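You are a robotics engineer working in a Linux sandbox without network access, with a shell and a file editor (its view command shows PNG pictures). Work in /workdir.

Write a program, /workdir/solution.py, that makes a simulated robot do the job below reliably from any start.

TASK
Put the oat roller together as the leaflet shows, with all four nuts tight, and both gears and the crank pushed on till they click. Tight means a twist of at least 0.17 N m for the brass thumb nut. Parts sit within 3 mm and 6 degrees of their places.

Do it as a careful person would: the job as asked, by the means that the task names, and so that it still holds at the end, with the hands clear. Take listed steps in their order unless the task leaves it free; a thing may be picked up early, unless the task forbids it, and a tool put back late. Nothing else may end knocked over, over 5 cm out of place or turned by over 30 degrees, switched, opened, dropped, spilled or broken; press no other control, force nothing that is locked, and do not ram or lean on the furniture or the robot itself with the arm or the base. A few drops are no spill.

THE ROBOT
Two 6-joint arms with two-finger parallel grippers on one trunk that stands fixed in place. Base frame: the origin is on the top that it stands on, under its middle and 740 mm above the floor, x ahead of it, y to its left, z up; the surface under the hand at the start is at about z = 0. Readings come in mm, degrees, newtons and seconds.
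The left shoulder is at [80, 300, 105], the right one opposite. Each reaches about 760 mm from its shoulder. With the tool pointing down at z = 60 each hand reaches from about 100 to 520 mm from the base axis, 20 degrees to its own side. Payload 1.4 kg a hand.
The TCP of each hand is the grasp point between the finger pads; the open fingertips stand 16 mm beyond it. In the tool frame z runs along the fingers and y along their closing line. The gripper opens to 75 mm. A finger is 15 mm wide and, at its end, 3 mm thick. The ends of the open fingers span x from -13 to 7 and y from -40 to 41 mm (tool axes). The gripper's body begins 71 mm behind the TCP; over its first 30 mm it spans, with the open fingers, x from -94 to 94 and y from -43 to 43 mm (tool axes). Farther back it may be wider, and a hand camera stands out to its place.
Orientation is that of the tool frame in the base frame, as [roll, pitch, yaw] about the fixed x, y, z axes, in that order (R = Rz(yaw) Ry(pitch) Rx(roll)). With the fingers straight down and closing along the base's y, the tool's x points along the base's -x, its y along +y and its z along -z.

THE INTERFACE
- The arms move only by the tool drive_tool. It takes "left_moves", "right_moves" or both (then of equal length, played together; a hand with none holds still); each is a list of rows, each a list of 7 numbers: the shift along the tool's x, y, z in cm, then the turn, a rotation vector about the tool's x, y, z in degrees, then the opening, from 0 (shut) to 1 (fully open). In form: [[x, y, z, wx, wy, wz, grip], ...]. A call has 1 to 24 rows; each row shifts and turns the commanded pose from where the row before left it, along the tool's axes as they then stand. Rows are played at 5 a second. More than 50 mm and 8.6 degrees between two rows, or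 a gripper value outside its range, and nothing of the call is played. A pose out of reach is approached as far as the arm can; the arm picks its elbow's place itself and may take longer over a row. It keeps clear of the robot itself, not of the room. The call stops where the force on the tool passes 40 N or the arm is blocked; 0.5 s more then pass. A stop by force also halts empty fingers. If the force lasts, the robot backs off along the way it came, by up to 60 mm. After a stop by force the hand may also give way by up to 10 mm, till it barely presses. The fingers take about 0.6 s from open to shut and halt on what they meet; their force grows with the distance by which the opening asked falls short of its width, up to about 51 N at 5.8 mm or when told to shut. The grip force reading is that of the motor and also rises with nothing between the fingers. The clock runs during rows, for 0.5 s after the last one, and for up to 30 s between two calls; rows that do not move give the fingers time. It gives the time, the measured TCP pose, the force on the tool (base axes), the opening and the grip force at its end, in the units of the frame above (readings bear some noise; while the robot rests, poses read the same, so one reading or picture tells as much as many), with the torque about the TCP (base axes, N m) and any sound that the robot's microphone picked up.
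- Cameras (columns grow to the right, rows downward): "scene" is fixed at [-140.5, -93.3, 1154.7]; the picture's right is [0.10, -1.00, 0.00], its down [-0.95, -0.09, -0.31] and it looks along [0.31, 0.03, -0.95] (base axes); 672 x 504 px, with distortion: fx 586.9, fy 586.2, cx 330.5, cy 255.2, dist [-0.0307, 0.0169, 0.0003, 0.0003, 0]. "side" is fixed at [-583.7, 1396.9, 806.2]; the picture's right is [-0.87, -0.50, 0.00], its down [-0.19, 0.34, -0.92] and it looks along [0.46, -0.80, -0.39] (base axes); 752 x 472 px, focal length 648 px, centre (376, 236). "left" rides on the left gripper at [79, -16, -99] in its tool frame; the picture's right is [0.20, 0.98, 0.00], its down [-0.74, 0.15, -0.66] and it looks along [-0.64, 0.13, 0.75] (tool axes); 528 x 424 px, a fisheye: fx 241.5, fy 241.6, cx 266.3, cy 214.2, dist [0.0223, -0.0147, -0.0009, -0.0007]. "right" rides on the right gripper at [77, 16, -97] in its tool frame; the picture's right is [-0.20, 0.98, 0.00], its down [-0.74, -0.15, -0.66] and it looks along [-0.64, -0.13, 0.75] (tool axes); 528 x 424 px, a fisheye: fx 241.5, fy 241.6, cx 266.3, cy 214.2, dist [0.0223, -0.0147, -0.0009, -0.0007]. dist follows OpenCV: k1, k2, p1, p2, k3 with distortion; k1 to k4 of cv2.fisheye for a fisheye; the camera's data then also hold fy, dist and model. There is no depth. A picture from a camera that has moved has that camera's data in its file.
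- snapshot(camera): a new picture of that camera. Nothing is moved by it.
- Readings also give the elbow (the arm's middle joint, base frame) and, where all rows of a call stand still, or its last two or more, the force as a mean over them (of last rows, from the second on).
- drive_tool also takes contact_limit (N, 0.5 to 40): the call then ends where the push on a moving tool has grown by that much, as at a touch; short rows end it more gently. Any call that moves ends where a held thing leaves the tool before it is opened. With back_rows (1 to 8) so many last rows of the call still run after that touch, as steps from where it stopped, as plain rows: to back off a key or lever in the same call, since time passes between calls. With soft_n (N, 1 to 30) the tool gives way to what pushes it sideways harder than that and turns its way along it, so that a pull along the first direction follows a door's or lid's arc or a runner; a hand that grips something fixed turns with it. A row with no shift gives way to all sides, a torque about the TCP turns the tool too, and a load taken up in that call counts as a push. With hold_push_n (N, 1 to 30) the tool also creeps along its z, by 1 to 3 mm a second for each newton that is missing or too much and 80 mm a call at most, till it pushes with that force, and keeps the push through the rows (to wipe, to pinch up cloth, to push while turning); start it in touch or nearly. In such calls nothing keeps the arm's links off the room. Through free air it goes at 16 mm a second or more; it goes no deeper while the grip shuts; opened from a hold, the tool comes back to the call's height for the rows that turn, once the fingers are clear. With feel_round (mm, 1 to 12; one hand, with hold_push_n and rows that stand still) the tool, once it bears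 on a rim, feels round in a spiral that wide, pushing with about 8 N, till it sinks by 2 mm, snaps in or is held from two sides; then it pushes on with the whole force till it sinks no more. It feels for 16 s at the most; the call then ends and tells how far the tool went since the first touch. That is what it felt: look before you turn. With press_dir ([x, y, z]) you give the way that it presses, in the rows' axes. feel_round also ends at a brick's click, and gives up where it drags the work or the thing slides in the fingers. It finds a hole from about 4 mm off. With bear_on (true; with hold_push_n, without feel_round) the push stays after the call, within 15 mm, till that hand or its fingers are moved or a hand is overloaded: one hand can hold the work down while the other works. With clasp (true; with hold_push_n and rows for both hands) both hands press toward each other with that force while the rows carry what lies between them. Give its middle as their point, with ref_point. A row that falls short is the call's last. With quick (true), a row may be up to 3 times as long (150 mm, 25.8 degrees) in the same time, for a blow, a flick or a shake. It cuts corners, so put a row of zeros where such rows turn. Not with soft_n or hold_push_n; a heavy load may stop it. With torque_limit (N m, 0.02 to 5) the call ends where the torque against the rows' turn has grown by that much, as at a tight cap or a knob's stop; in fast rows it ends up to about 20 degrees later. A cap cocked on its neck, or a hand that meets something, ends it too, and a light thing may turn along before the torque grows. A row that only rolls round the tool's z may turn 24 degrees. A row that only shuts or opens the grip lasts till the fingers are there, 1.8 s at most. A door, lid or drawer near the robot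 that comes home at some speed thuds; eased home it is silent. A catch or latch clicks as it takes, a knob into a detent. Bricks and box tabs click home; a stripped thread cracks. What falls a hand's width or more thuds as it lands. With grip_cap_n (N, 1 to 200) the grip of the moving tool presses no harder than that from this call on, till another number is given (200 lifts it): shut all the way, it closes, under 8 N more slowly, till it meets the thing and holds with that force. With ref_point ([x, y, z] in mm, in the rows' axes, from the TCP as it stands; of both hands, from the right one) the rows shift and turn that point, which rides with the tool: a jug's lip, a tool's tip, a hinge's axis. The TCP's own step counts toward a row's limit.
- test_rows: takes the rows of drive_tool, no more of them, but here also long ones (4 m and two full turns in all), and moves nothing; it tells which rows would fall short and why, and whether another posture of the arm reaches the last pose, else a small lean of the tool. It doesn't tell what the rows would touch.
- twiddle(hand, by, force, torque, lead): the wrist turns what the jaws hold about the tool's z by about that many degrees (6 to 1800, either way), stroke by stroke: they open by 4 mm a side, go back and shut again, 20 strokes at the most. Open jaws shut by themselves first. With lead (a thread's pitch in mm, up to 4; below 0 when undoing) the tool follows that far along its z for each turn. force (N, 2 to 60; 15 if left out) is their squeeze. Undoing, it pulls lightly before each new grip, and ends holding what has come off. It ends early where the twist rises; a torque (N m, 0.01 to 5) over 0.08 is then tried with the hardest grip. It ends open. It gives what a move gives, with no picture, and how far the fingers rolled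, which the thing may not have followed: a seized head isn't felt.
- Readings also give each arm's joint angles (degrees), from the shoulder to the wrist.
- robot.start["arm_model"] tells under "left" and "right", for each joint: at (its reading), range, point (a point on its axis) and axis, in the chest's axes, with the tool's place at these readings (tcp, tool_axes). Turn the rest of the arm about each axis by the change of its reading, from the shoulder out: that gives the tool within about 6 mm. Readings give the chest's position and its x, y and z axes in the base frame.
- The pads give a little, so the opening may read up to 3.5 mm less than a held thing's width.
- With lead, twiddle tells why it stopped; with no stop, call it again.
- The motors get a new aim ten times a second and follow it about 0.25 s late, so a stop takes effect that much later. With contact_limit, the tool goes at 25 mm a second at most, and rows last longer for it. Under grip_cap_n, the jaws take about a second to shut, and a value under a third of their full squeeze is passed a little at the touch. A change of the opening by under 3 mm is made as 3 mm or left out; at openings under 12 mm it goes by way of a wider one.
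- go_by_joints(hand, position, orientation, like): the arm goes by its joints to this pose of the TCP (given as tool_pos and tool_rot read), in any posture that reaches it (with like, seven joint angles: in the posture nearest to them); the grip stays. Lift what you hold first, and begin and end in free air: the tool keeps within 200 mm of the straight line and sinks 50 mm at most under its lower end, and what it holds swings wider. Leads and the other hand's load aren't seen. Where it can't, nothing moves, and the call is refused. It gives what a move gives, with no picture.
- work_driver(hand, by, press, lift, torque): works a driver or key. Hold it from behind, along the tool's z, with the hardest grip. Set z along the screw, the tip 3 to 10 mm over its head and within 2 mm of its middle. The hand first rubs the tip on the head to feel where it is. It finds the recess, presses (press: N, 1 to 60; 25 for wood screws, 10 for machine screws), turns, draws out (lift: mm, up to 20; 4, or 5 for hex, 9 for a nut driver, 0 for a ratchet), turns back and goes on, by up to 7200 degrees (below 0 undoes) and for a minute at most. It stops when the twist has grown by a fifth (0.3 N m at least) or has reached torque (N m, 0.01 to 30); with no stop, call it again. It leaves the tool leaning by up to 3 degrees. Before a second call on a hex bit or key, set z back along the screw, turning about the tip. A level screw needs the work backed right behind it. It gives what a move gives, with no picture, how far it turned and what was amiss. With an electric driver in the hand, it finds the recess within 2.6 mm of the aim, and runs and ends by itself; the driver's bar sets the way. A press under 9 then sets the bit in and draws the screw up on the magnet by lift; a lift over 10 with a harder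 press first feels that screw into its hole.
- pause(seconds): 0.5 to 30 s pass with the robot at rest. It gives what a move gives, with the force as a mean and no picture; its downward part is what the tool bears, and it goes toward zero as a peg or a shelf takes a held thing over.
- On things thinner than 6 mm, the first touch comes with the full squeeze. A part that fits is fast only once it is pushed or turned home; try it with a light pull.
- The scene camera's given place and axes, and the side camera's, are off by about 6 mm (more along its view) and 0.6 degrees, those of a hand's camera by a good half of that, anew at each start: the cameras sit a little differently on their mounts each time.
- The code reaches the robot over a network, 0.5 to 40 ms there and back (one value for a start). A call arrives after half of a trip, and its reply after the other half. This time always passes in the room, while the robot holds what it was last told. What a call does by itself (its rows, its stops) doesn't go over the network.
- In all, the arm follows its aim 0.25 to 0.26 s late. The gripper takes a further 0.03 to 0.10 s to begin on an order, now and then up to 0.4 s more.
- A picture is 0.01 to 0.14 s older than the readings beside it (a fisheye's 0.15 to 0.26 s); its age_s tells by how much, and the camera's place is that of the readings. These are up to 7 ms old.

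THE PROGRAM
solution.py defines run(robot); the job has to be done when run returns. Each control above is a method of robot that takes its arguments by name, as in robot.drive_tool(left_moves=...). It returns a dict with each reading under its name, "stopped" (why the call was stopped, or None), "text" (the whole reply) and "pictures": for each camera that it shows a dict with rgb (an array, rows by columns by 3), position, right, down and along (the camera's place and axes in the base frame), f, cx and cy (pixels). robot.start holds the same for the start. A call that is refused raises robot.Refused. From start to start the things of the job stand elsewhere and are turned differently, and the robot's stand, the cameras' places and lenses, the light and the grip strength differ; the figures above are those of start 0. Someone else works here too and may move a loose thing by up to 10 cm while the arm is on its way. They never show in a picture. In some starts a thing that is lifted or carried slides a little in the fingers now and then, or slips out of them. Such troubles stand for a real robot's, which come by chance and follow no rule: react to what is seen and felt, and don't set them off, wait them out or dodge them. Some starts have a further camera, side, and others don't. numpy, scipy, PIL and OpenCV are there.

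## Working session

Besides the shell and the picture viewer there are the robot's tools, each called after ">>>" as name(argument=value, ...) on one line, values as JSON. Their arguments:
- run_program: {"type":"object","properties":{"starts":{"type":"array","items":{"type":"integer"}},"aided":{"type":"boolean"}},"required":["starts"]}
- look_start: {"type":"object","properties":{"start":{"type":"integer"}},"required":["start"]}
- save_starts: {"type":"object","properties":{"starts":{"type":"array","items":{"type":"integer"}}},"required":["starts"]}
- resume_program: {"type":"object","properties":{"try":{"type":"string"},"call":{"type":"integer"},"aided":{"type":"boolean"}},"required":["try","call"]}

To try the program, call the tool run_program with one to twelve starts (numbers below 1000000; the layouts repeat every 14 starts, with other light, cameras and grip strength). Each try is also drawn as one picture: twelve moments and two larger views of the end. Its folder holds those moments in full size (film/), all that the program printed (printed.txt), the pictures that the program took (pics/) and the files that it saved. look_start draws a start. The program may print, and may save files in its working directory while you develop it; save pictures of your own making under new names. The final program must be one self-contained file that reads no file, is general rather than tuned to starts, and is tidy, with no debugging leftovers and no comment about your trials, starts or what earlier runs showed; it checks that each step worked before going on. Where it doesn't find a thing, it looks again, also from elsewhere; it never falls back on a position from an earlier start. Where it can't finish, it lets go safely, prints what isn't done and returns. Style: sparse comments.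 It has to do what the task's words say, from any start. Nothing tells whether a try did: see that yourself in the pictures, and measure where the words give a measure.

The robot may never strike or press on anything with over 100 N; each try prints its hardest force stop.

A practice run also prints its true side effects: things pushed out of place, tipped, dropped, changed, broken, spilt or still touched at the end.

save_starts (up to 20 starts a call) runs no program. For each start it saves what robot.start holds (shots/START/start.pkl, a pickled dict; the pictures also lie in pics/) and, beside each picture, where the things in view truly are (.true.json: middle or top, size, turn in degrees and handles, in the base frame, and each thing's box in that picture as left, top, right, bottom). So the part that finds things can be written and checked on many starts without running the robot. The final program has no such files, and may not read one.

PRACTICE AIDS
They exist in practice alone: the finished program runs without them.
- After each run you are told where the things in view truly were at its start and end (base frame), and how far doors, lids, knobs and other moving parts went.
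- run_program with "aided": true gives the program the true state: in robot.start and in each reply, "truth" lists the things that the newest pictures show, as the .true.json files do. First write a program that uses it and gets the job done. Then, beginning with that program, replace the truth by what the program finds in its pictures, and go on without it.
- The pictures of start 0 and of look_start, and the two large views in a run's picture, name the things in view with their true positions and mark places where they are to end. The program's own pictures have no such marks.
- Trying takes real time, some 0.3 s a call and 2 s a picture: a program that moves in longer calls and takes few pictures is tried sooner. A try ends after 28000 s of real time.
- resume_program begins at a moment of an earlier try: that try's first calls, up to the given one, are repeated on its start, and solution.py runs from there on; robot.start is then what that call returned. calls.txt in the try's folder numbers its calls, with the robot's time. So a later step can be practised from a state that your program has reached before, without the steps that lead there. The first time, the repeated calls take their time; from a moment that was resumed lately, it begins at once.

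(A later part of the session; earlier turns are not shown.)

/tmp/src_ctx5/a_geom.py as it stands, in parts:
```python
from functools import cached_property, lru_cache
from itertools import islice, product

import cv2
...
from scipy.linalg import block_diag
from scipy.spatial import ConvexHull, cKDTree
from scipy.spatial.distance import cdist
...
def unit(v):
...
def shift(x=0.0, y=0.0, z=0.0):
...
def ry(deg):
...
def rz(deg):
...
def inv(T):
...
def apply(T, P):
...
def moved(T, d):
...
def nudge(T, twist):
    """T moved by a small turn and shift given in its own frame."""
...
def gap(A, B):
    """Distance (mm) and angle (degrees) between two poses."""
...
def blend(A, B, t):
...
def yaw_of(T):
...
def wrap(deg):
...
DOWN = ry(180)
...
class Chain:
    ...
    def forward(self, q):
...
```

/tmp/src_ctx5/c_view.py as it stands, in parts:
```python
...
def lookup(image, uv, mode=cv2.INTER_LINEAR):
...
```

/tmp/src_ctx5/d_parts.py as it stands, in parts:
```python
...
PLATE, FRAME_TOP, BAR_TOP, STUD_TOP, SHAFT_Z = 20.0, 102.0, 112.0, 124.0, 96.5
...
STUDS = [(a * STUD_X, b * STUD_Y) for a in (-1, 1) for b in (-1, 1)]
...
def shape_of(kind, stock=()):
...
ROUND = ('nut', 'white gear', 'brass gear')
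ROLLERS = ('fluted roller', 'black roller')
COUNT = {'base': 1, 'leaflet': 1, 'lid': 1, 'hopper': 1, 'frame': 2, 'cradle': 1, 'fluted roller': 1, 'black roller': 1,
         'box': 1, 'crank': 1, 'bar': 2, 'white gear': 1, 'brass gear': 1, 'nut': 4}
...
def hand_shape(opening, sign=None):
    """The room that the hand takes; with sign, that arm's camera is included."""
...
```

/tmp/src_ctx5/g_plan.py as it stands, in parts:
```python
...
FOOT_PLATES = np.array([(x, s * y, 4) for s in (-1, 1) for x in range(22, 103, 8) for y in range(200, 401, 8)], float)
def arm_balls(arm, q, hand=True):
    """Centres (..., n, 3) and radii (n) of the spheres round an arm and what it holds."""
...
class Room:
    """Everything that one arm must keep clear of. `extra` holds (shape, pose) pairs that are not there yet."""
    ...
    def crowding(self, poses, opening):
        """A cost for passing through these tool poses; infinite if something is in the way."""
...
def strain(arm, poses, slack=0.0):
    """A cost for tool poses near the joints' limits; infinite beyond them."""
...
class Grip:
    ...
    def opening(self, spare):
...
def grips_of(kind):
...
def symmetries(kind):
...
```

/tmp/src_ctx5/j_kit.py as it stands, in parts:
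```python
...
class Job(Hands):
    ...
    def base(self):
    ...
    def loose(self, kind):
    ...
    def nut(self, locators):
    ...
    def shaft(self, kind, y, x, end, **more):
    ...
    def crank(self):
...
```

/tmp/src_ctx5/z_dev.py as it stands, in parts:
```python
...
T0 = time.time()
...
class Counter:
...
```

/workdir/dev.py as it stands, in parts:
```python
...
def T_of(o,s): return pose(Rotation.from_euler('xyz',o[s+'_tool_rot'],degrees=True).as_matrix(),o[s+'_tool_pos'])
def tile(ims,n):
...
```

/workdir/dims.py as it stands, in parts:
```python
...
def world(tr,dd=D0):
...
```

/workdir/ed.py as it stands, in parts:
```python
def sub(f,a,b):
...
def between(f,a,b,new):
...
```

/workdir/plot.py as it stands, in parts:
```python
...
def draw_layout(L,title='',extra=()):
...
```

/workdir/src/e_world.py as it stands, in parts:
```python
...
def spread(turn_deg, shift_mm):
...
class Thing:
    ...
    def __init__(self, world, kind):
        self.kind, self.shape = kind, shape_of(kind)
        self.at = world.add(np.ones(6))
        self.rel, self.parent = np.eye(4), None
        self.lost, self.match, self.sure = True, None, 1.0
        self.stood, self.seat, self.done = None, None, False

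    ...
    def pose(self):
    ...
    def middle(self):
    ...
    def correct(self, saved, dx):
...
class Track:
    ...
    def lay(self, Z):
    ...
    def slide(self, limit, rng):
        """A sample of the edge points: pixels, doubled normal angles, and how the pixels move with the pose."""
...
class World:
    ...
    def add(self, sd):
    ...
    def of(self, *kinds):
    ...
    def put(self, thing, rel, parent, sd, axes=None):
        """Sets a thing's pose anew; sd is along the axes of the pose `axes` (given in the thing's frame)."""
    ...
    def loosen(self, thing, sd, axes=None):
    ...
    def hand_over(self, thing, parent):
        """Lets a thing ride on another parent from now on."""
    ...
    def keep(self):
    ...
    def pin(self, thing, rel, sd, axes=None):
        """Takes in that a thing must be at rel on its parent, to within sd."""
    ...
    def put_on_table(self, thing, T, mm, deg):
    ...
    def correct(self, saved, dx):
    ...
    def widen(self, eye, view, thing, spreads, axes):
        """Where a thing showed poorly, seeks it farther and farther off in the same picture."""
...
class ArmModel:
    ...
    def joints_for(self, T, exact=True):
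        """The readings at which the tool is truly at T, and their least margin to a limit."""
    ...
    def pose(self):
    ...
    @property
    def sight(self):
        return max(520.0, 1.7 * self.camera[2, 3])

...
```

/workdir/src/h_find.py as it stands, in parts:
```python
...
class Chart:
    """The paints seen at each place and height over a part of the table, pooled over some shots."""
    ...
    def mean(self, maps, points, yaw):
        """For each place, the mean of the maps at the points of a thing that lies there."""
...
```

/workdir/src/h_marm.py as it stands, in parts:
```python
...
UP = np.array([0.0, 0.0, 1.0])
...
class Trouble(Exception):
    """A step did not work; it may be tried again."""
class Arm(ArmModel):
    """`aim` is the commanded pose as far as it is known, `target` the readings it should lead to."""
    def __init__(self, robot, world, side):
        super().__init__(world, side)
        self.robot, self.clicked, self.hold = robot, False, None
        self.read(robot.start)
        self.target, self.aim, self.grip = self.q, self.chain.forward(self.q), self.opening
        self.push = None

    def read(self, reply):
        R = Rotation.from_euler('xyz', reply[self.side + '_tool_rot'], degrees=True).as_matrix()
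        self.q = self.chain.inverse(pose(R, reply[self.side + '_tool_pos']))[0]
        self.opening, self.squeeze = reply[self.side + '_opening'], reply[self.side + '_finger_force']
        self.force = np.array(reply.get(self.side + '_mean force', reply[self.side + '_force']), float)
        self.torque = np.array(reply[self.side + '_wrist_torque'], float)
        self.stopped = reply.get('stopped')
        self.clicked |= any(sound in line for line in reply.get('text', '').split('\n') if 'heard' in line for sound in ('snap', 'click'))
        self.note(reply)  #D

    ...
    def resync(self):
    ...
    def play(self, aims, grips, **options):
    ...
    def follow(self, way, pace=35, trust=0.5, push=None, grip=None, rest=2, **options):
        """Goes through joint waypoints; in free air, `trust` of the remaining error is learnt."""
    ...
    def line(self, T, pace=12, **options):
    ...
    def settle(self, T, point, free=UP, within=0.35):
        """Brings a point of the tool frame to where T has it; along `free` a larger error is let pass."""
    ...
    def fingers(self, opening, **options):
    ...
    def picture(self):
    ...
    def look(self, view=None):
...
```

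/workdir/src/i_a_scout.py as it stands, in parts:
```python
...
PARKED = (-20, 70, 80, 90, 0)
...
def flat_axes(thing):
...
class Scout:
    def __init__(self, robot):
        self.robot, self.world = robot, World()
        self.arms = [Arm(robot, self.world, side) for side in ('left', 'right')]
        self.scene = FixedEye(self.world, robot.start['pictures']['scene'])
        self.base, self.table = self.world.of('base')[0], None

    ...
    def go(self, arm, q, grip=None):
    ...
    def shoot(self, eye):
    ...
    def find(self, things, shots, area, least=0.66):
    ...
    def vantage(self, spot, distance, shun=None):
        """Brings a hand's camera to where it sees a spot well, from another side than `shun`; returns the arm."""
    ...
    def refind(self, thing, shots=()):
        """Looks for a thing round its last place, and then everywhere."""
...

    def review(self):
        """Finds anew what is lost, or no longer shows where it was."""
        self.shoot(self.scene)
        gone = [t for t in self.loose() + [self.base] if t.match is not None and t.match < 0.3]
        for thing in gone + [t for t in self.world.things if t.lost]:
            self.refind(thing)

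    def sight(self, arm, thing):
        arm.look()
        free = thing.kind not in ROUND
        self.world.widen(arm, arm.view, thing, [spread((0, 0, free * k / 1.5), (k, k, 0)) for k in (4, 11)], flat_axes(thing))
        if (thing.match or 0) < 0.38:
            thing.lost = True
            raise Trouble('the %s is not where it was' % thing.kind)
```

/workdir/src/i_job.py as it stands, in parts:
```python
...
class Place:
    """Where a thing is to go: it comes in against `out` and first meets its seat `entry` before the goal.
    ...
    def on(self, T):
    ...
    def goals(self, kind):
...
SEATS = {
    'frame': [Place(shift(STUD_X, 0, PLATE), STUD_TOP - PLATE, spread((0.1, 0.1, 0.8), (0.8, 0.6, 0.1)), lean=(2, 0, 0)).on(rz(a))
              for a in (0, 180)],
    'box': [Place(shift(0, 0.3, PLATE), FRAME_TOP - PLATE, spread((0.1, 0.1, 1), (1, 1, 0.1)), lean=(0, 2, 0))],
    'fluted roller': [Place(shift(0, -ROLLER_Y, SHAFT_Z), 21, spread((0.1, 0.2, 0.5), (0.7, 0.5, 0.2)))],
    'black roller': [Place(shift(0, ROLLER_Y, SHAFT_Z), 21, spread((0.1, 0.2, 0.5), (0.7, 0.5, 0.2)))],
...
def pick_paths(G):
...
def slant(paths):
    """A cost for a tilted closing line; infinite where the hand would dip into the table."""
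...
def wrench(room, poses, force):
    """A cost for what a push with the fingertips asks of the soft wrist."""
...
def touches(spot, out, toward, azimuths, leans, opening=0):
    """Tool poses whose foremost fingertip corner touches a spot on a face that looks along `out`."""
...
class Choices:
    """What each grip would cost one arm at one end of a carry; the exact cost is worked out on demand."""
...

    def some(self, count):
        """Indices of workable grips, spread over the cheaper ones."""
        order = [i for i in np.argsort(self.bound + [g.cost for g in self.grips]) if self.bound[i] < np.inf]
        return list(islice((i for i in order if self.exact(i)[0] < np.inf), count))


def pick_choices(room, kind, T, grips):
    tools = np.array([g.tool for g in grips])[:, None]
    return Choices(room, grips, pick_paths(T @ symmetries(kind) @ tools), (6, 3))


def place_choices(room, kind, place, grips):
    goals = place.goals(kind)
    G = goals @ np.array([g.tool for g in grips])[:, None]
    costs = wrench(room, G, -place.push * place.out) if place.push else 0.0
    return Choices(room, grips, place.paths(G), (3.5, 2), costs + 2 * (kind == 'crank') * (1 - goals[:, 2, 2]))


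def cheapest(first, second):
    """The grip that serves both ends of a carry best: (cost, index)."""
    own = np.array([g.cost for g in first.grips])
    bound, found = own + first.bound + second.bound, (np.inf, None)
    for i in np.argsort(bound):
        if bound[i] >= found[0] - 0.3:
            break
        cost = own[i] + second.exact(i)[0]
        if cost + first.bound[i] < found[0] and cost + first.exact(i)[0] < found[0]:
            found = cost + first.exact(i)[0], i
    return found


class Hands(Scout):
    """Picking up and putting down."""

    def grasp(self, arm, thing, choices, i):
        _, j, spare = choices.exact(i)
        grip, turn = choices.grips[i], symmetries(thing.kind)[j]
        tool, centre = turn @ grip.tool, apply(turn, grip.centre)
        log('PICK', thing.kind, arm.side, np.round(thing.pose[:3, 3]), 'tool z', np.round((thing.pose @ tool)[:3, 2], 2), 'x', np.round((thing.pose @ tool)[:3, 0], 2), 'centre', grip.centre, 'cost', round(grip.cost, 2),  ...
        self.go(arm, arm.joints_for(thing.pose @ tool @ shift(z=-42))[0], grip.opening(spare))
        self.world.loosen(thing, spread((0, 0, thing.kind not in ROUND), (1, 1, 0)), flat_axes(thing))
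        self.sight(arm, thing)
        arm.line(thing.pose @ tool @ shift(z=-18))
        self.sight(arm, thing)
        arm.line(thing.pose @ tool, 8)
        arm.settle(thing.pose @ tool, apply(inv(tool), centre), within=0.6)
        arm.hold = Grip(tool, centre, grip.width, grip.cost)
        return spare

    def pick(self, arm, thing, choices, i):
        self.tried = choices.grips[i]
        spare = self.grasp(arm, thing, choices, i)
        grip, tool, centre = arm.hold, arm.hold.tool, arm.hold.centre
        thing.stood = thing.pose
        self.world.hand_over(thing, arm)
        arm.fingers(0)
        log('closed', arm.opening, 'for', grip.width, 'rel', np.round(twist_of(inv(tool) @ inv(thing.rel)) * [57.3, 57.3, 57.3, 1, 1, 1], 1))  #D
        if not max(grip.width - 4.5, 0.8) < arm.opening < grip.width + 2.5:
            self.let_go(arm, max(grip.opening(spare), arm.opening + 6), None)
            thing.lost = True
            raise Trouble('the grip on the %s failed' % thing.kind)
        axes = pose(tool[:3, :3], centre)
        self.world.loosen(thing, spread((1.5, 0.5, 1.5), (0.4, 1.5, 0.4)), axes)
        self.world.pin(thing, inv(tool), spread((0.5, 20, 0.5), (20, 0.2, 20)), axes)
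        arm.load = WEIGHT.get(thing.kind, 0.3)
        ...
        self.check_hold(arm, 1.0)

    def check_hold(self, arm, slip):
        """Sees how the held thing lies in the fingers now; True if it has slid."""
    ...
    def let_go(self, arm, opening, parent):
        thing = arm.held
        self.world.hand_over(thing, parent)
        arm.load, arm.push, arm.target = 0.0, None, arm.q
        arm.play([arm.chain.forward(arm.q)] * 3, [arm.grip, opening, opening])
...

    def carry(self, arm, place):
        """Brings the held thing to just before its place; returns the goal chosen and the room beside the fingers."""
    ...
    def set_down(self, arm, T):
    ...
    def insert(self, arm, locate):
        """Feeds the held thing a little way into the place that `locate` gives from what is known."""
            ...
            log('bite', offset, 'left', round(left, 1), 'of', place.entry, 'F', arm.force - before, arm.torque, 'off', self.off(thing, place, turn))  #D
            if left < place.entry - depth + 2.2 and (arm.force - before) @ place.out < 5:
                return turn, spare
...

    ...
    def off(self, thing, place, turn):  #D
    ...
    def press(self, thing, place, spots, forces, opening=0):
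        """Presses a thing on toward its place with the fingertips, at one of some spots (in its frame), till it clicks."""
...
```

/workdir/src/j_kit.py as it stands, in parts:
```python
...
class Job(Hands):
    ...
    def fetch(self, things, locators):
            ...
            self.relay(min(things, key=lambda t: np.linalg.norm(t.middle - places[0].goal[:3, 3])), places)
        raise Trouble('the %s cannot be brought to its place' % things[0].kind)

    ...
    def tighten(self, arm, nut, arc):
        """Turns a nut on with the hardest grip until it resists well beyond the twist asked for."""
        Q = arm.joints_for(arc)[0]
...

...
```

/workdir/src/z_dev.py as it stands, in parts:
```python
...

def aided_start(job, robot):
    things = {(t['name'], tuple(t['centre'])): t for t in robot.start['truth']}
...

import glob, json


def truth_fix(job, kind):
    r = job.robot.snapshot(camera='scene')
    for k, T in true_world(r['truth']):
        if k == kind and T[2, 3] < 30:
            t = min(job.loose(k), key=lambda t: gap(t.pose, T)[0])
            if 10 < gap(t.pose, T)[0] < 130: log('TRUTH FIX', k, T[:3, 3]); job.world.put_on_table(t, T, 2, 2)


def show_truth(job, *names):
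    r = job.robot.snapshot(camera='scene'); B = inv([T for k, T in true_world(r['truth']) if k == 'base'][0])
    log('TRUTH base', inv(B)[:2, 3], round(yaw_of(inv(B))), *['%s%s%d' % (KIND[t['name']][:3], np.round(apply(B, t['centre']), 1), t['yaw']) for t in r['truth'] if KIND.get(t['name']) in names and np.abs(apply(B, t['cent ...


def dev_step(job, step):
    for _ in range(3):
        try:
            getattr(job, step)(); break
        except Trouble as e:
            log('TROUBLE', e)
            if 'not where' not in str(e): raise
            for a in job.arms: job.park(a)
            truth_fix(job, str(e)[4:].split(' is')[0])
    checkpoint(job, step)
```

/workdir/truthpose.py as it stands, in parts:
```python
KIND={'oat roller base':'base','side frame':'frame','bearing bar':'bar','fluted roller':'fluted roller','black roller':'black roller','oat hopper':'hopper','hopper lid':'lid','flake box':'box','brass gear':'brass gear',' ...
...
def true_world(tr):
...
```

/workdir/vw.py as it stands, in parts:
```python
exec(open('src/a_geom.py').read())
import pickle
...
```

```bash
cd /workdir; cat src/h_find.py; cat dev.py tr.py
```

```text
# ---------------------------------------------------------------- finding things

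# Brightness, red over green and green over blue (logarithms, against the table), and how busy the picture is there.
TONES = np.array([
    [(0.0, 0.0, 0.0, 0.14), (0.08, 0.025, 0.047, 0.11)], [(-1.06, -0.05, -0.1, 0.3), (0.39, 0.11, 0.18, 0.2)],
    [(-0.79, -0.15, 0.14, 0.38), (0.37, 0.14, 0.13, 0.1)], [(-0.73, 0.48, 0.28, 0.36), (0.28, 0.24, 0.27, 0.16)],
    [(-0.25, 0.12, 0.42, 0.44), (0.24, 0.08, 0.42, 0.06)], [(-0.01, -0.07, -0.1, 0.39), (0.2, 0.06, 0.11, 0.07)],
    [(-0.15, -0.05, -0.08, 0.41), (0.23, 0.08, 0.13, 0.07)], [(-0.28, 0.12, 0.23, 0.42), (0.27, 0.08, 0.21, 0.08)]], np.float32)
LEVELS = np.array([0, 12, 21, 38, 58, 79, 130, 200, 263])
CELL = 5
TWO_WAYS = ('base', 'frame', 'cradle', 'box')
EVERYWHERE = ((-300, -1050), (1100, 1050))


class Shot:
    """A picture kept for searching, with the robot masked out."""

    def __init__(self, world, eye, pic):
        self.world, self.eye, self.q, self.view = world, eye, eye.q, View(pic)
        lens, I = self.view.lens, inv(eye.camera)
        rays = lens.rays(np.mgrid[1.5:lens.h:4, 1.5:lens.w:4][::-1].transpose(1, 2, 0))
        balls = [FIXED_BALLS, np.c_[FOOT_PLATES[::3], np.full(len(FOOT_PLATES[::3]), 10)]]
        balls += [np.column_stack(arm_balls(h, h.q, h is not eye)) + [0, 0, 0, 6 if h.settled else 18] for h in world.hands]
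        balls = np.vstack(balls)
        C = apply(I, balls[:, :3])
        far = np.linalg.norm(C, axis=1)
        seen = far > balls[:, 3] + (70 if eye in world.hands else 0)
        self.robot = (rays @ C[seen].T > np.sqrt(far ** 2 - np.minimum(balls[:, 3], far) ** 2)[seen]).any(-1)
        self.view.free = self.full_size(~self.robot)
        if eye in world.hands:
            M = inv(eye.pose) @ eye.camera
            self.robot |= hand_shape(round(eye.opening)).hides(M[:3, 3], apply(M, 400 * rays.reshape(-1, 3)), 2).reshape(rays.shape[:2])
        self.robot |= rays[..., 2] < 0.47

    def full_size(self, mask):
        return cv2.resize(mask.astype(np.uint8), self.view.rgb.shape[1::-1], interpolation=cv2.INTER_NEAREST)

    def refresh(self):
        """Takes up the latest camera estimate, and masks the things that are known."""
        self.camera = self.eye.camera_at(self.q)
        self.view.free = self.full_size(~self.robot)
        for thing in self.world.known:
            self.cover(thing)

    def cover(self, thing):
        for corners in thing.shape.corners:
            P = corners if len(corners) > 8 else (corners + np.linspace(0, 0.5, 5)[:, None, None, None] * (corners[:, None] - corners))
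            P = apply(inv(self.camera) @ thing.pose, P.reshape(-1, 3))
            P = P[unit(P)[:, 2] > 0.2]
            if len(P):
                cv2.fillConvexPoly(self.view.free, cv2.convexHull(np.round(self.view.lens.project(P)).astype(np.int32)), 0)

    def sharpness(self, P):
        """How much the picture can tell about these points (0 to 1), and their pixels."""
        Pc = apply(inv(self.camera), P)
        uv = self.view.lens.project(Pc)
        fine = np.minimum(1.5 * self.view.lens.fx / np.linalg.norm(Pc, axis=-1), 1) ** 2
        return fine * self.view.inside(Pc, uv), uv

    @cached_property
    def paints(self):
        """How well each pixel agrees with each paint (0 to 1)."""
        corners = np.array([t.middle[:2] for t in self.world.known] + [(-60, 0), (200, 0), (60, 200), (60, -200)])
        table = np.c_[self.world.rng.dirichlet(np.full(len(corners), 0.2), 3000) @ corners, np.zeros(3000)]
        weight, uv = self.sharpness(table)
        tone = np.log(self.view.soft + 6) @ np.array([[0.5, 1, 0], [0.5, -1, 1], [0, 0, -1]], np.float32)
        if np.count_nonzero(weight) < 30:
            return None
        plain = np.median(lookup(tone, uv[weight > 0]), 0)
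        tone -= plain
        busy = cv2.GaussianBlur(np.linalg.norm(self.view.field(0), axis=2), (0, 0), 3)
        light, red, yellow = tone.transpose(2, 0, 1)
        bare = np.float32((busy < 0.25) & (light > -0.75) & (yellow > -0.08 - 0.3 * np.minimum(light, 0)) & (red < 0.1 - 0.12 * light))
        local = cv2.GaussianBlur(bare[..., None] * tone, (0, 0), 16) / (cv2.GaussianBlur(bare, (0, 0), 16)[..., None] + 0.03)
        tone = np.dstack([tone - local, busy])
        odds = np.dstack([np.prod(1 + ((tone - mean) / sd) ** 2 / 5, 2) ** -1.5 / np.sqrt(sd.prod()) for mean, sd in TONES])
        return np.uint8(255 * odds / odds.max(2, keepdims=True))


class Guise:
    """One way in which a kind of thing can lie, with sample points (x, y, level, paint) of how it looks from above."""

    def __init__(self, kind, rest=np.eye(4), stock=()):
        self.shape, self.stock = shape_of(kind, stock), stock
        rest = shift(*-apply(rest, self.shape.middle)[:2]) @ rest
        self.rest = shift(z=-apply(rest, self.shape.hull)[:, 2].min()) @ rest
        P, paint = self.shape.skin
        top = np.random.default_rng(0).permutation(len(P))[:1500]
        top = top[~self.shape.hides(apply(inv(self.rest), (0, 0, 5000)), P[top], -0.4)]
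        P, paint = apply(self.rest, P[top]), paint[top]
        level = np.abs(P[:, 2:] - LEVELS).argmin(1)
        near = np.flatnonzero(np.abs(P[:, 2] - LEVELS[level]) < 8)
        shares = np.sqrt(np.bincount(paint[near]))
        near = np.concatenate([near[paint[near] == k][:int(60 * share / shares.sum())] for k, share in enumerate(shares)])
        self.inner, self.level, self.paint = P[near, :2], level[near], paint[near]
        eye = apply(inv(self.rest), (0, 0, 5000))
        P = self.shape.edges(eye)
        P, D = (x[~self.shape.hides(eye, P)] for x in (apply(self.rest, P), self.shape.along @ self.rest[:3, :3].T))
        level = np.abs(P[:, 2:] - LEVELS).argmin(1)
        near = np.random.default_rng(0).permutation(np.flatnonzero((np.abs(P[:, 2] - LEVELS[level]) < 8) & (np.abs(D[:, 2]) < 0.1)))[:70]
        self.edge, self.edge_level, self.edge_way = P[near, :2], level[near], np.arctan2(D[near, 0], -D[near, 1])
        flat = apply(self.rest, self.shape.hull)[:, :2]
        sides, ways = ConvexHull(flat).equations, unit(rz(np.arange(-30, 330, 30.0))[:, :2, 0] * np.ptp(flat, axis=0))
        reach = ((11 - sides[:, 2]) / np.maximum(ways @ sides[:, :2].T, 1e-6)).min(1)
        self.outer = (ways * reach[:, None]).reshape(4, 3, 2)
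        self.outer_level = level[cKDTree(P[:, :2]).query(self.outer)[1]]
        self.radius = np.linalg.norm(flat, axis=1).max()
        upright = self.rest[2, 2] > 0.99
        span = 1 if kind in ROUND and upright else 180 if upright and kind in ('base', 'bar', 'hopper', 'lid') else 360
        self.yaws = np.linspace(0, span, int(span / np.clip(520 / self.radius, 5, 15)) or 1, endpoint=False)


@lru_cache(None)
def guises(kind):
    if kind == 'cradle':
        return [Guise(kind, stock=stock) for stock in (ROLLERS, ROLLERS[::-1])]
    return [Guise(kind, rx(a)) for a in (90, -90)] if kind == 'crank' else [Guise(kind)]


class Chart:
    """The paints seen at each place and height over a part of the table, pooled over some shots."""

    def __init__(self, world, shots, area):
        self.world = world
        for shot in shots:
            shot.refresh()
        self.shots = [shot for shot in shots if shot.paints is not None]
        self.x, self.y = (np.arange(lo, hi, CELL, np.float32) for lo, hi in zip(*area))
        self.paints = np.zeros((len(LEVELS), len(PAINTS), len(self.x), len(self.y)), np.float32)
        self.edges = np.zeros((len(LEVELS), len(self.x), len(self.y)), np.complex64)
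        for paints, edges, z in zip(self.paints, self.edges, LEVELS):
            P = np.dstack([*np.meshgrid(self.x, self.y, indexing='ij'), np.full(edges.shape, z, np.float32)])
            total = np.full(edges.shape, 0.04, np.float32)
            for shot in self.shots:
                weight, uv = map(np.float32, shot.sharpness(P))
                for k in (0, 4):
                    paints[k:k + 4] += cv2.remap(shot.paints[..., k:k + 4], uv, None, cv2.INTER_LINEAR).transpose(2, 0, 1) * weight
                field = cv2.remap(shot.view.field(1.8), uv, None, cv2.INTER_LINEAR).view(np.complex64)[..., 0]
                across = np.sqrt(field).conj()
                across = sum((across * d).real * k for d, k in zip(np.gradient(uv.view(np.complex64)[..., 0]), (1, 1j)))
                edges += across ** 2 / (np.abs(across) ** 2 + 1e-9) * np.abs(field) * weight
                total += weight
            paints /= 255 * total
            edges /= total

    def mean(self, maps, points, yaw):
        """For each place, the mean of the maps at the points of a thing that lies there."""
        total = np.zeros((len(self.x), len(self.y)), np.float32)
        for image, (i, j) in zip(maps, np.round(points @ rz(yaw)[:2, :2].T / CELL).astype(int)):
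            h, w = max(len(self.x) - abs(i), 0), max(len(self.y) - abs(j), 0)
            total[max(-i, 0):, max(-j, 0):][:h, :w] += image[max(i, 0):, max(j, 0):][:h, :w]
        return total / len(points)

    def colour_fit(self, guise):
        """For each yaw and place, how well the thing's paints show there, with bare table on all four sides."""
        P = self.paints
        around = np.maximum(P[:, 0], 0.7 * P[:, -1]) * (1 - 0.7 * P[:, np.bincount(guise.paint).argmax()])
        around += 0.5 * np.maximum(1 - 2 * P.max(1), 0) + 0.05
        around = np.maximum(around, around[0])
        inner = [P[level, paint] for level, paint in zip(guise.level, guise.paint)]
        sides = [([around[level] for level in levels], points) for levels, points in zip(guise.outer_level, guise.outer)]
        return np.array([self.mean(inner, guise.inner, yaw) * np.prod([self.mean(*side, yaw) for side in sides], 0) ** 0.25
                         for yaw in guise.yaws])

    @lru_cache(64)
    def edges_across(self, level, sector):
        return np.ascontiguousarray((self.edges[level] * np.complex64(np.exp(-2j * np.pi * sector / 12))).real)

    def outline_fit(self, guise):
        """For each yaw and place, how well the thing's level edges show there."""
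        sectors = np.round((guise.edge_way + np.radians(guise.yaws)[:, None]) * 12 / np.pi).astype(int) % 12
        return np.array([self.mean(map(self.edges_across, guise.edge_level, row), guise.edge, yaw) for row, yaw in zip(sectors, guise.yaws)])

    def candidates(self, guise, count, hints):
        """Likely poses, the hinted ones among them, each with its colour score."""
        x, y = self.x[:, None], self.y
        colours = self.colour_fit(guise)
        scores = colours * (self.outline_fit(guise) + 0.1)
        if guise.shape is shape_of('leaflet', ()):
            facing = np.radians(guise.yaws)[:, None, None]
            scores *= x * np.cos(facing) + y * np.sin(facing) > 250
        else:
            scores *= (np.hypot(x - 60, np.abs(y) - 300) < 880) & (x > -250)
        best, found = scores.max(0), []
        for T in hints:
            flat = T @ inv(guise.rest)
            i, j = np.abs(self.x - flat[0, 3]).argmin(), np.abs(self.y - flat[1, 3]).argmin()
            if flat[2, 2] > 0.99:
                found.append((colours[:, max(i - 1, 0):i + 2, max(j - 1, 0):j + 2].max(), T))
        for thing in self.world.known:
            for x, y, z, r in np.c_[apply(thing.pose, thing.shape.balls[:, :3]), thing.shape.balls[:, 3]]:
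                cv2.circle(best, (int((y - self.y[0]) / CELL), int((x - self.x[0]) / CELL)), int(r / CELL), 0, -1)
        for _ in range(count):
            i, j = np.unravel_index(best.argmax(), best.shape)
            if best[i, j] < 0.05:
                break
            cv2.circle(best, (int(j), int(i)), int(guise.radius / CELL) + 1, 0, -1)
            n = int(guise.radius / CELL / 3)
            i, j = max(i - n, 0), max(j - n, 0)
            near = scores[:, i:i + 2 * n + 1, j:j + 2 * n + 1]
            by_yaw = near.max((1, 2))
            peaks = (by_yaw >= np.roll(by_yaw, 1)) & (by_yaw >= np.roll(by_yaw, -1)) & (by_yaw > 0.75 * by_yaw.max())
            for k in sorted(np.flatnonzero(peaks), key=lambda k: -by_yaw[k])[:4]:
                a, b = np.unravel_index(near[k].argmax(), near[k].shape)
                found.append((colours[k, i + a, j + b], shift(self.x[i + a], self.y[j + b]) @ rz(guise.yaws[k]) @ guise.rest))
        return found

    def tracks(self, shape, T, count):
        """A shape's edges in the shots that show it best, each with a weight."""
        worth = np.array([shot.sharpness(apply(T, shape.point[::8]))[0].mean() for shot in self.shots])
        found = [(Track(self.shots[k].view, shape, inv(self.shots[k].camera) @ T, []), worth[k]) for k in np.argsort(-worth)[:count]]
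        return [(track, weight) for track, weight in found if len(track.shown) > 15]

    def edge_fit(self, guise, T):
        """Slides and turns a pose onto the edges seen: (score, pose)."""
        score, free = 0.0, np.eye(6)[:, 2:5] * [0.1 * (len(guise.yaws) > 1), *[2.5 + guise.radius / 16] * 2]
        for scale in (1, 0.4):
            flat, tracks = pose(T[:3, :3].T, guise.shape.middle), self.tracks(guise.shape, T, 4)
            if not tracks:
                return 0.0, T
            parts = [(track.view, *track.slide(90, self.world.rng), weight) for track, weight in tracks]
            score, g = search([(view, uv, angle * weight, J @ adjoint(flat) @ free * scale) for view, uv, angle, J, weight in parts],
                              self.world.rng, 400, 2)
            T = nudge(T @ flat, free * scale @ g) @ inv(flat)
            if score < 0.15:
                break
        return score, T

    def match(self, shape, T, only=None):
        """The share of a shape's edges (or of `only` some) that the shots show just where they belong."""
        slack = adjoint(shift(*shape.middle)) @ np.diag(spread(0.3, 1.2) ** 2) @ adjoint(shift(*shape.middle)).T
        hits, total = 0.0, 0.03
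        for track, weight in self.tracks(shape, T, 6):
            track.measure(track.Z, 3)
            change = np.zeros(6)
            for blur in (1.3, 0.9, 0.7, 0.6):
                H, b = track.normal_equations(change, blur)
                change = np.linalg.solve(H + inv(slack), b)
            share = track.share * (1 if only is None else only[track.shown])
            weight *= min(share.sum() / 12, 1)
            hits, total = hits + weight * np.minimum(track.hit * 1.6, 1) @ share / (share.sum() + 1e-6), total + weight
        return hits / total

    def crowded(self, guise, T):
        P = apply(T, guise.shape.skin[0][::5])
        near = [t for t in self.world.known if np.linalg.norm(t.middle - P.mean(0)) < t.shape.radius + guise.shape.radius]
        return any(np.mean(t.shape.depth(apply(inv(t.pose), P)).min(1) < 0.5) > 0.12 for t in near)

    def take(self, thing, guise, T):
        self.world.put_on_table(thing, T, 2, 2)
        for kind, at in zip(guise.stock, CRADLE_SEATS):
            self.world.put(self.world.of(kind)[0], T @ shift(0, *at), None, spread((0.01, 0.3, 1.5), (3, 2, 0.3)))
        for shot, member in product(self.shots, [thing, *self.world.of(*guise.stock)]):
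            shot.cover(member)

    def lead(self, first, second):
        """By how much one (guise, pose) shows better than another, judged by the edges that they do not share."""
        points = [apply(T, guise.shape.edges(apply(inv(T), T[:3, 3] + (0, 0, 900)))) for guise, T in (first, second)]
        a, b = (self.match(guise.shape, T, cKDTree(others).query(own)[0] > 2.5)
                for (guise, T), own, others in zip((first, second), points, points[::-1]))
        return a - b

    def best_twin(self, kind, guise, T):
        """Of a pose and its look-alikes, the one that shows best, and its lead over the next."""
        about = T @ inv(guise.rest) @ shift(-7 * (kind == 'frame'))
        turned = about @ rz(180) @ inv(about) @ T
        twins = [(guise, T), (guise, turned)]
        if kind != 'base':
            twins[1] = guise, self.edge_fit(guise, turned)[1]
        leads = self.lead(*twins)
        guise, T = twins[int(leads < 0)]
        if guise.stock:
            guise = max(guises(kind), key=lambda g: self.stock_fit(g, T))
        return guise, T, abs(leads)

    def stock_fit(self, guise, T):
        """How much brighter the fluted roller's place is than the black one's."""
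        light = {kind: np.zeros(2) for kind in ROLLERS}
        for shot, (kind, at) in product(self.shots, zip(guise.stock, CRADLE_SEATS)):
            weight, uv = shot.sharpness(apply(T @ shift(0, *at), [(x, 0, 8) for x in range(-20, 21, 4)]))
            light[kind] += weight @ np.log(lookup(shot.view.soft, uv).mean(1) + 6), weight.sum() + 1e-6
        return np.divide(*light['fluted roller']) - np.divide(*light['black roller'])

    def ranked(self, kind, count, hints):
        found = []
        for guise in guises(kind):
            for colour, T in self.candidates(guise, count, hints):
                edges, T = self.edge_fit(guise, T)
                match = self.match(guise.shape, T) if edges > 0.12 else 0
                if match > 0.5:
                    found.append((0.4 * colour + edges + 0.6 * match, guise, T))
                self.tried(kind, colour, edges, match, T)  #D
        return sorted(found, key=lambda f: -f[0])

    def find(self, things, least):
        """Places those of the lost things that show clearly, large ones first."""
        for kind in COUNT:
            wanted = [t for t in things if t.kind == kind and t.lost and not (kind in ROLLERS and self.world.of('cradle')[0].lost)]
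            hints = [t.pose for t in wanted if t.pose[:2, 3].any()]
            for score, guise, T in self.ranked(kind, len(wanted) + 4 + 4 * (kind == 'brass gear'), hints) if wanted else []:
                if wanted and score > least and not self.crowded(guise, T):
                    thing = wanted.pop()
                    if kind in TWO_WAYS:
                        guise, T, thing.sure = self.best_twin(kind, guise, T)
                    self.take(thing, guise, T)
import glob,pickle,time,json,sys
for f in sorted(glob.glob('/workdir/src/*.py')): exec(compile(open(f).read(),f,'exec'))
from tr import *
np.set_printoptions(suppress=True,linewidth=200,precision=2)
exec(open('/workdir/truthpose.py').read())
def T_of(o,s): return pose(Rotation.from_euler('xyz',o[s+'_tool_rot'],degrees=True).as_matrix(),o[s+'_tool_pos'])
def tile(ims,n):
    ims=list(ims)
    while len(ims)%n: ims.append(ims[0]*0)
    return np.vstack([np.hstack(ims[i:i+n]) for i in range(0,len(ims),n)])
def gam(im,g=0.7): return (255*(im/255.)**g).astype(np.uint8)
import json,glob,pickle,numpy as np
def truth(i):
    T={}
    for f in glob.glob(f'shots/{i}/pics/*.true.json'):
        for t in json.load(open(f))['things']:
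            T[(t['name'],tuple(t['centre']))]=t
    return sorted(T.values(),key=lambda t:t['name'])
def start(i): return pickle.load(open(f'shots/{i}/start.pkl','rb'))
if __name__=='__main__':
    ab={'oat roller base':'BASE','side frame':'fr','bearing bar':'bar','fluted roller':'flu','black roller':'blk','oat hopper':'hop','hopper lid':'lid','flake box':'box','brass gear':'bg','white gear':'wg','roller crank':'crk','brass thumb nut':'nut'}
    for i in range(14):
        s=start(i)
        print(i,list(s['pictures']),'cam',s['pictures']['scene']['position'],round(s['pictures']['scene']['f']),s['pictures']['scene']['rgb'].shape[:2],s['pictures']['left']['rgb'].shape[:2],round(s['pictures']['left']['f']),s['pictures']['left'].get('model'))
        print('   ',' '.join(f"{ab.get(t['name'],t['name'])}({t['centre'][0]:.0f},{t['centre'][1]:.0f},{t['yaw']:.0f})" for t in truth(i)))
```

```bash
cd /workdir; export OMP_NUM_THREADS=1 OPENBLAS_NUM_THREADS=1; cat > /tmp/p.py <<'E'
import pickle,glob
exec(''.join(open(f).read() for f in sorted(glob.glob('src/[a-e]*.py'))))
exec(open('plot.py').read())
L=pickle.load(open('layouts.pkl','rb'))
ims=[draw_layout(L[i],str(i)) for i in range(14)]; ims+= [ims[0]*0+255]*2
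cv2.imwrite('v/lay.png',np.vstack([np.hstack(ims[4*k:4*k+4]) for k in range(4)]))
E
python3 /tmp/p.py
```

```text
(no output)
```

View /workdir/v/lay.png

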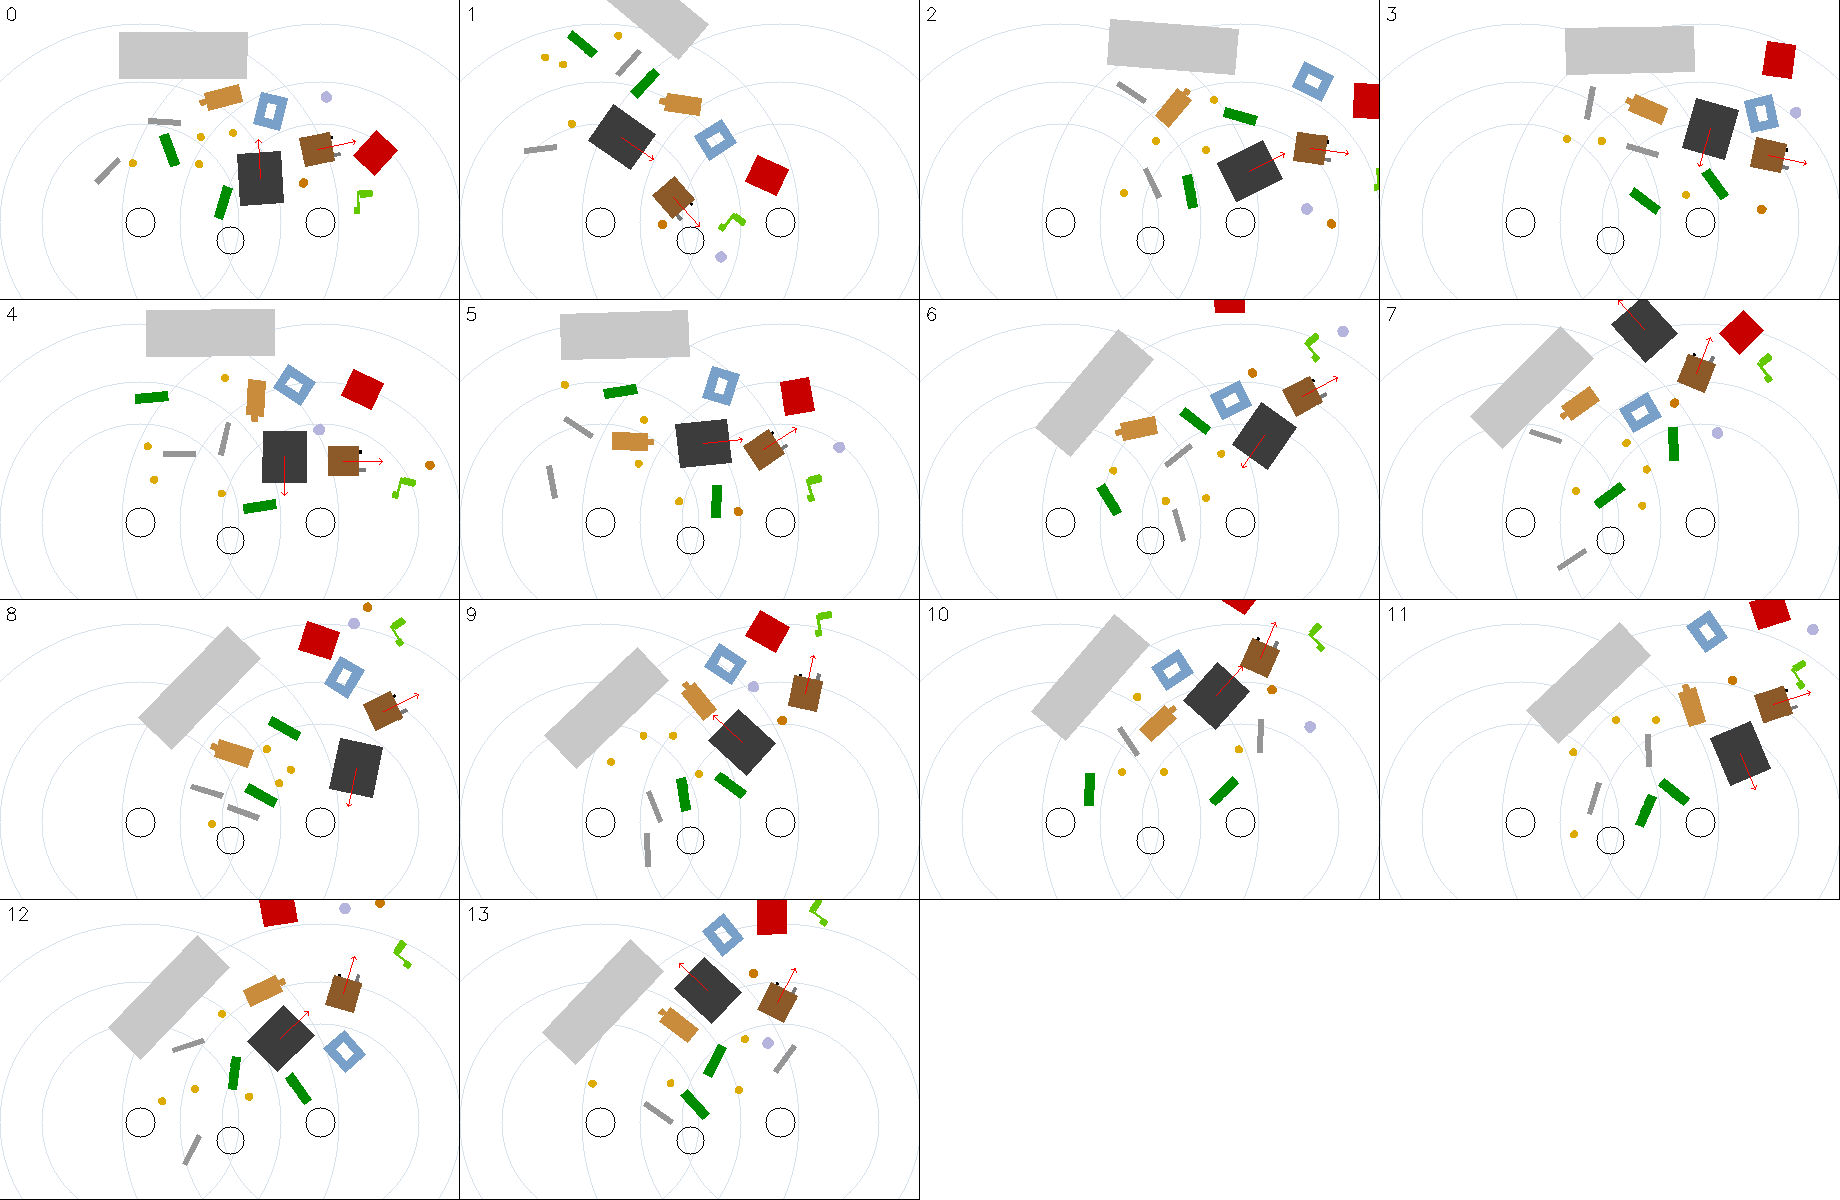

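```bash
cd /workdir; cp -r src /tmp/src_ctx6; git status >/dev/null 2>&1; cat > /tmp/e1.py <<'E'
import sys; sys.path.insert(0,'/workdir')
from ed import *
between('i_job.py','''    def some(self, count):''','''def pick_choices''','''    def some(self, count):
        """The cheaper of the ways that work."""
        order = [i for i in np.argsort(self.bound + [g.cost for g in self.grips]) if self.bound[i] < np.inf]
        return list(islice((Way(self, i) for i in order if self.exact(i)[0] < np.inf), count))


class Way:
    """How one arm uses one grip at one end of a carry."""

    def __init__(self, choices, i):
        self.arm, self.grip = choices.room.arm, choices.grips[i]
        cost, self.index, self.spare = choices.exact(i)
        self.cost, self.path, self.swept = cost + self.grip.cost, choices.paths[i][self.index], np.zeros((0, 4))

    @property
    def zone(self):
        """Spheres round the room that it needs."""
        arm, hand = self.arm, hand_shape(round(self.grip.opening(self.spare)), self.arm.chain.sign).balls
        C, r = arm_balls(arm, arm.joints_for(self.path[0], False)[0], False)
        return np.vstack([np.c_[C, r], self.swept, *[placed(T, hand) for T in self.path]])


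def placed(T, balls):
    return np.c_[apply(T, balls[:, :3]), balls[:, 3]]


def by_cost(ways):
    return sorted(ways, key=lambda way: way.cost)


''')
between('i_job.py','''def cheapest(first, second):''','''class Hands''','''def cheapest(first, second):
    """The way to pick whose grip serves both ends of a carry best, in a list that is empty if there is none."""
    own = np.array([g.cost for g in first.grips])
    bound, found = own + first.bound + second.bound, []
    for i in np.argsort(bound):
        least = found[0].cost if found else np.inf
        if bound[i] >= least - 0.3:
            break
        cost = own[i] + second.exact(i)[0]
        if cost + first.bound[i] < least and cost + first.exact(i)[0] < least:
            found = [Way(first, i)]
            found[0].cost += second.exact(i)[0]
    return found


''')
between('i_job.py','''    def grasp(self, arm, thing, choices, i):''','''        self.go(arm, arm.joints_for(thing.pose @ tool @ shift(z=-42))''','''    def grasp(self, thing, way):
        arm, grip, turn = way.arm, way.grip, symmetries(thing.kind)[way.index]
        tool, centre, self.tried = turn @ grip.tool, apply(turn, grip.centre), grip
        log('PICK', thing.kind, arm.side, np.round(thing.pose[:3, 3]), 'tool z', np.round((thing.pose @ tool)[:3, 2], 2), 'x', np.round((thing.pose @ tool)[:3, 0], 2), 'centre', grip.centre, 'cost', round(grip.cost, 2), round(way.cost, 2), way.spare)  #D
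''')
sub('i_job.py','''shift(z=-42))[0], grip.opening(spare))''','''shift(z=-42))[0], grip.opening(way.spare))''')
between('i_job.py','''        return spare

    def pick''','''        self.world.hand_over(thing, arm)''','''
    def pick(self, thing, way):
        self.grasp(thing, way)
        arm, grip, tool, centre = way.arm, way.grip, way.arm.hold.tool, way.arm.hold.centre
        if thing.pose[2, 3] < 30:
            thing.stood = thing.pose
''')
sub('i_job.py','max(grip.opening(spare), arm.opening + 6)','max(grip.opening(way.spare), arm.opening + 6)')
sub('i_job.py','depth + 2.2 and','depth + 1.9 and')
sub('e_world.py','''        self.lost, self.match, self.sure = True, None, 1.0
        self.stood, self.seat, self.done = None, None, False''','''        self.lost, self.match, self.shown, self.sure = True, None, 1.0, 1.0
        self.stood, self.seat, self.turned, self.done = None, None, 0.0, False''')
between('i_a_scout.py','''    def review(self):''','''    def sight''','''    def review(self):
        """Finds anew what is lost, or no longer shows where it was."""
        view, gone = self.shoot(self.scene).view, [t for t in self.world.things if t.lost]
        for thing in self.loose() + [self.base]:
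            if thing.match is not None:
                gone += [thing] * (thing.match < min(0.3, thing.shown - 0.2))
                thing.shown = thing.match
        for thing in gone:
            log('GONE', thing.kind, thing.lost, thing.match, np.round(thing.middle))  #D
            if any(t.parent is thing for t in self.world.things):
                self.world.widen(self.scene, view, thing, [spread((0, 0, k / 3), (k, k, 0)) for k in (6, 15, 40)], flat_axes(thing))
            else:
                self.refind(thing)

''')
sub('i_a_scout.py','''        if (thing.match or 0) < 0.38:
            thing.lost = True
''','''        if (thing.match or 0) < 0.38:
            thing.lost = not any(t.parent is thing for t in self.world.things)
''')
sub('i_a_scout.py','self.base, self.table = self.world.of(\'base\')[0], None','self.base, self.table, self.tried, self.reserved = self.world.of(\'base\')[0], None, None, []')
E
python3 /tmp/e1.py
git mv 2>/dev/null; mv src/j_kit.py /tmp/old_j_kit.py; mv src/k_haul.py /tmp/old_k_haul.py
cat > src/j_move.py <<'E'


# ---------------------------------------------------------------- rearranging things on the table

def floor_map(points, discs=()):
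    """A function that tells how far places on the table are from some points, from discs (x, y, r) and from the trunk."""
    corner, free = np.array(EVERYWHERE[0]), np.ones((525, 350), np.uint8)
    cells = np.clip((points[:, :2] - corner) / 4 + 0.5, 0, (349, 524)).astype(int)
    free[cells[:, 1], cells[:, 0]] = 0
    for x, y, r in [(0, 0, 50), (-60, 0, 50), *discs]:
        cv2.circle(free, (round((x - corner[0]) / 4), round((y - corner[1]) / 4)), round(r / 4), 0, -1)
    distance = 4 * cv2.distanceTransform(free, cv2.DIST_L2, 5)
    return lambda P: lookup(distance, (P[..., :2] - corner) / 4)


def beyond(value, low, high):
    return np.maximum(np.maximum(low - value, value - high), 0)


def reach_of(arm, P):
    return np.linalg.norm(P[..., :2] - arm.chain.foot[:2], axis=-1)


def finger_spots(thing, outward):
    """Where a fingertip may draw a thing in: hooked over its far top edge, or pressed on its top."""
    P = apply(thing.pose, thing.shape.skin[0])
    centre = P.mean(0)
    P = P[np.abs((P - centre) @ np.cross(UP, outward)) < 5]
    along, top = (P - centre) @ outward, P[:, 2].max()
    spots = [(along[P[:, 2] > top - 2.5].max() + 6, top - 1.6)]
    spots += [(s, P[np.abs(along - s) < 3, 2].max()) for s in (0, -8, -24, -40) if np.any(np.abs(along - s) < 3)]
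    return [np.r_[(centre + s * outward)[:2], z] for s, z in spots]


class Mover(Hands):
    def pick_ways(self, thing, skip=()):
        return by_cost(way for arm in self.arms
                       for way in pick_choices(Room(arm, skip, alone=True), thing.kind, thing.pose, grips_of(thing.kind)).some(8))

    def place_ways(self, thing, places, skip=()):
        rooms = [Room(arm, (thing, *skip), alone=True) for arm in self.arms]
        return by_cost(way for room, place in product(rooms, places)
                       for way in place_choices(room, thing.kind, place, grips_of(thing.kind)).some(max(3, 8 // len(places))))

    def carry_ways(self, things, places, skip=(), extra=()):
        """Ways to take one of some like things straight to one of the places."""
        kind, ways = things[0].kind, []
        for arm in self.arms:
            room = Room(arm, skip, alone=True)
            ends = [place_choices(Room(arm, skip, extra, True), kind, place, grips_of(kind)) for place in places]
            for thing in things:
                first = pick_choices(room, kind, thing.pose, grips_of(kind))
                for k, second in enumerate(ends):
                    for way in cheapest(first, second):
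                        way.thing, way.place = thing, k
                        ways.append(way)
        return by_cost(ways)

    def stops(self, thing, lying, zone):
        """Clear places for a thing, within the part of the table that things stood on, and what each costs."""
        space = floor_map(Room(self.arms[0], (thing,), alone=True).points, [*self.reserved, *zone])
        spots = np.array(list(product(range(-20, 660, 24), range(-720, 721, 24), [0])), float)
        spots = spots[((spots[:, :2] @ self.table[:, :2].T + self.table[:, 2]).max(1) < -0.5 * thing.shape.radius) & (space(spots) > 20)]
        spins = rz(np.arange(0, 1 if thing.kind in ROUND else 360 / len(symmetries(thing.kind)), 20.0))
        lying = moved(lying, -apply(lying, thing.shape.middle) * [1, 1, 0])
        stops = (moved(np.tile(np.eye(4), (len(spots), 1, 1)), spots)[:, None] @ spins @ lying).reshape(-1, 4, 4)
        room = (space(apply(stops, thing.shape.balls[:, :3])) - thing.shape.balls[:, 3]).min(1)
        stops, room = stops[room > 10], room[room > 10]
        awkward = [np.minimum(beyond(reach_of(arm, stops[:, :3, 3]), 230, 500) / 100, 1.5) for arm in self.arms]
        return stops, 25 / np.minimum(room, 60) + np.min(awkward, 0) + 0.4 * np.max(awkward, 0)

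    def best_stop(self, thing, lying, givers, takers=(), zone=()):
        """A place where one of the giving ways can leave a thing for one of the taking ways: (giver, pose), or None."""
        kind, legs = thing.kind, [leg for leg in (givers, takers) if leg]
        stops, cost = self.stops(thing, lying, zone)
        poses = stops[:, None] @ symmetries(kind)[::3 if kind in ROUND else 1]

        def bound(way):
            G = poses @ way.grip.tool
            level = slant(G.reshape(-1, 1, 4, 4)).reshape(G.shape[:2])
            return (level + np.maximum(strain(way.arm, G), strain(way.arm, G @ shift(z=-42)))).min(1)

        def exact(leg, way, T):
            if leg is givers:
                return place_choices(rooms[way.arm], kind, Place(T), [way.grip]).exact(0)[0]
            return pick_choices(Room(way.arm, (thing,), [(thing.shape, T)], True), kind, T, [way.grip]).exact(0)[0]

        rooms = {arm: Room(arm, (thing,), alone=True) for arm in self.arms}
        tables, checked = [np.array([way.cost + bound(way) for way in leg]) for leg in legs] if len(stops) else [], set()
        for _ in range(250 if tables else 0):
            total = cost + sum(table.min(0) for table in tables)
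            s = total.argmin()
            if total[s] == np.inf:
                break
            todo = [(k, table[:, s].argmin(), s) for k, table in enumerate(tables)]
            if checked.issuperset(todo):
                return givers[todo[0][1]], stops[s]
            for k, i, _ in set(todo) - checked:
                before, tables[k][i, s] = tables[k][i, s], legs[k][i].cost + exact(legs[k], legs[k][i], stops[s])
                near = np.linalg.norm(stops[:, :2, 3] - stops[s, :2, 3], axis=1) < 40
                near[s] = False
                tables[k][i, near] += np.clip(tables[k][i, s] - before, 0, 1.5)
                checked.add((k, i, s))
        return None

    def relay(self, thing, givers, takers=(), zone=()):
        found = self.best_stop(thing, thing.pose if thing.pose[2, 3] < 30 else thing.stood, givers, takers, zone)
        log('RELAY', thing.kind, np.round(thing.middle), len(givers), len(takers), found and np.round(found[1][:2, 3]))  #D
        if found:
            self.pick(thing, found[0])
            self.set_down(found[0].arm, found[1])
        return bool(found)

    def put_aside(self, thing, zone=(), busy=()):
        if not self.relay(thing, self.lay_hold(thing, busy), (), zone):
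            raise Trouble('there is no room for the %s' % thing.kind)

    def make_way(self, plan, busy):
        """Puts aside the loose thing that is most in the way of a plan; False if the plan fails even without them all."""
        others = [t for t in self.loose() if t not in busy and t.kind not in ROLLERS]
        ways = plan(others) if others and len(busy) < 4 else []
        if not ways:
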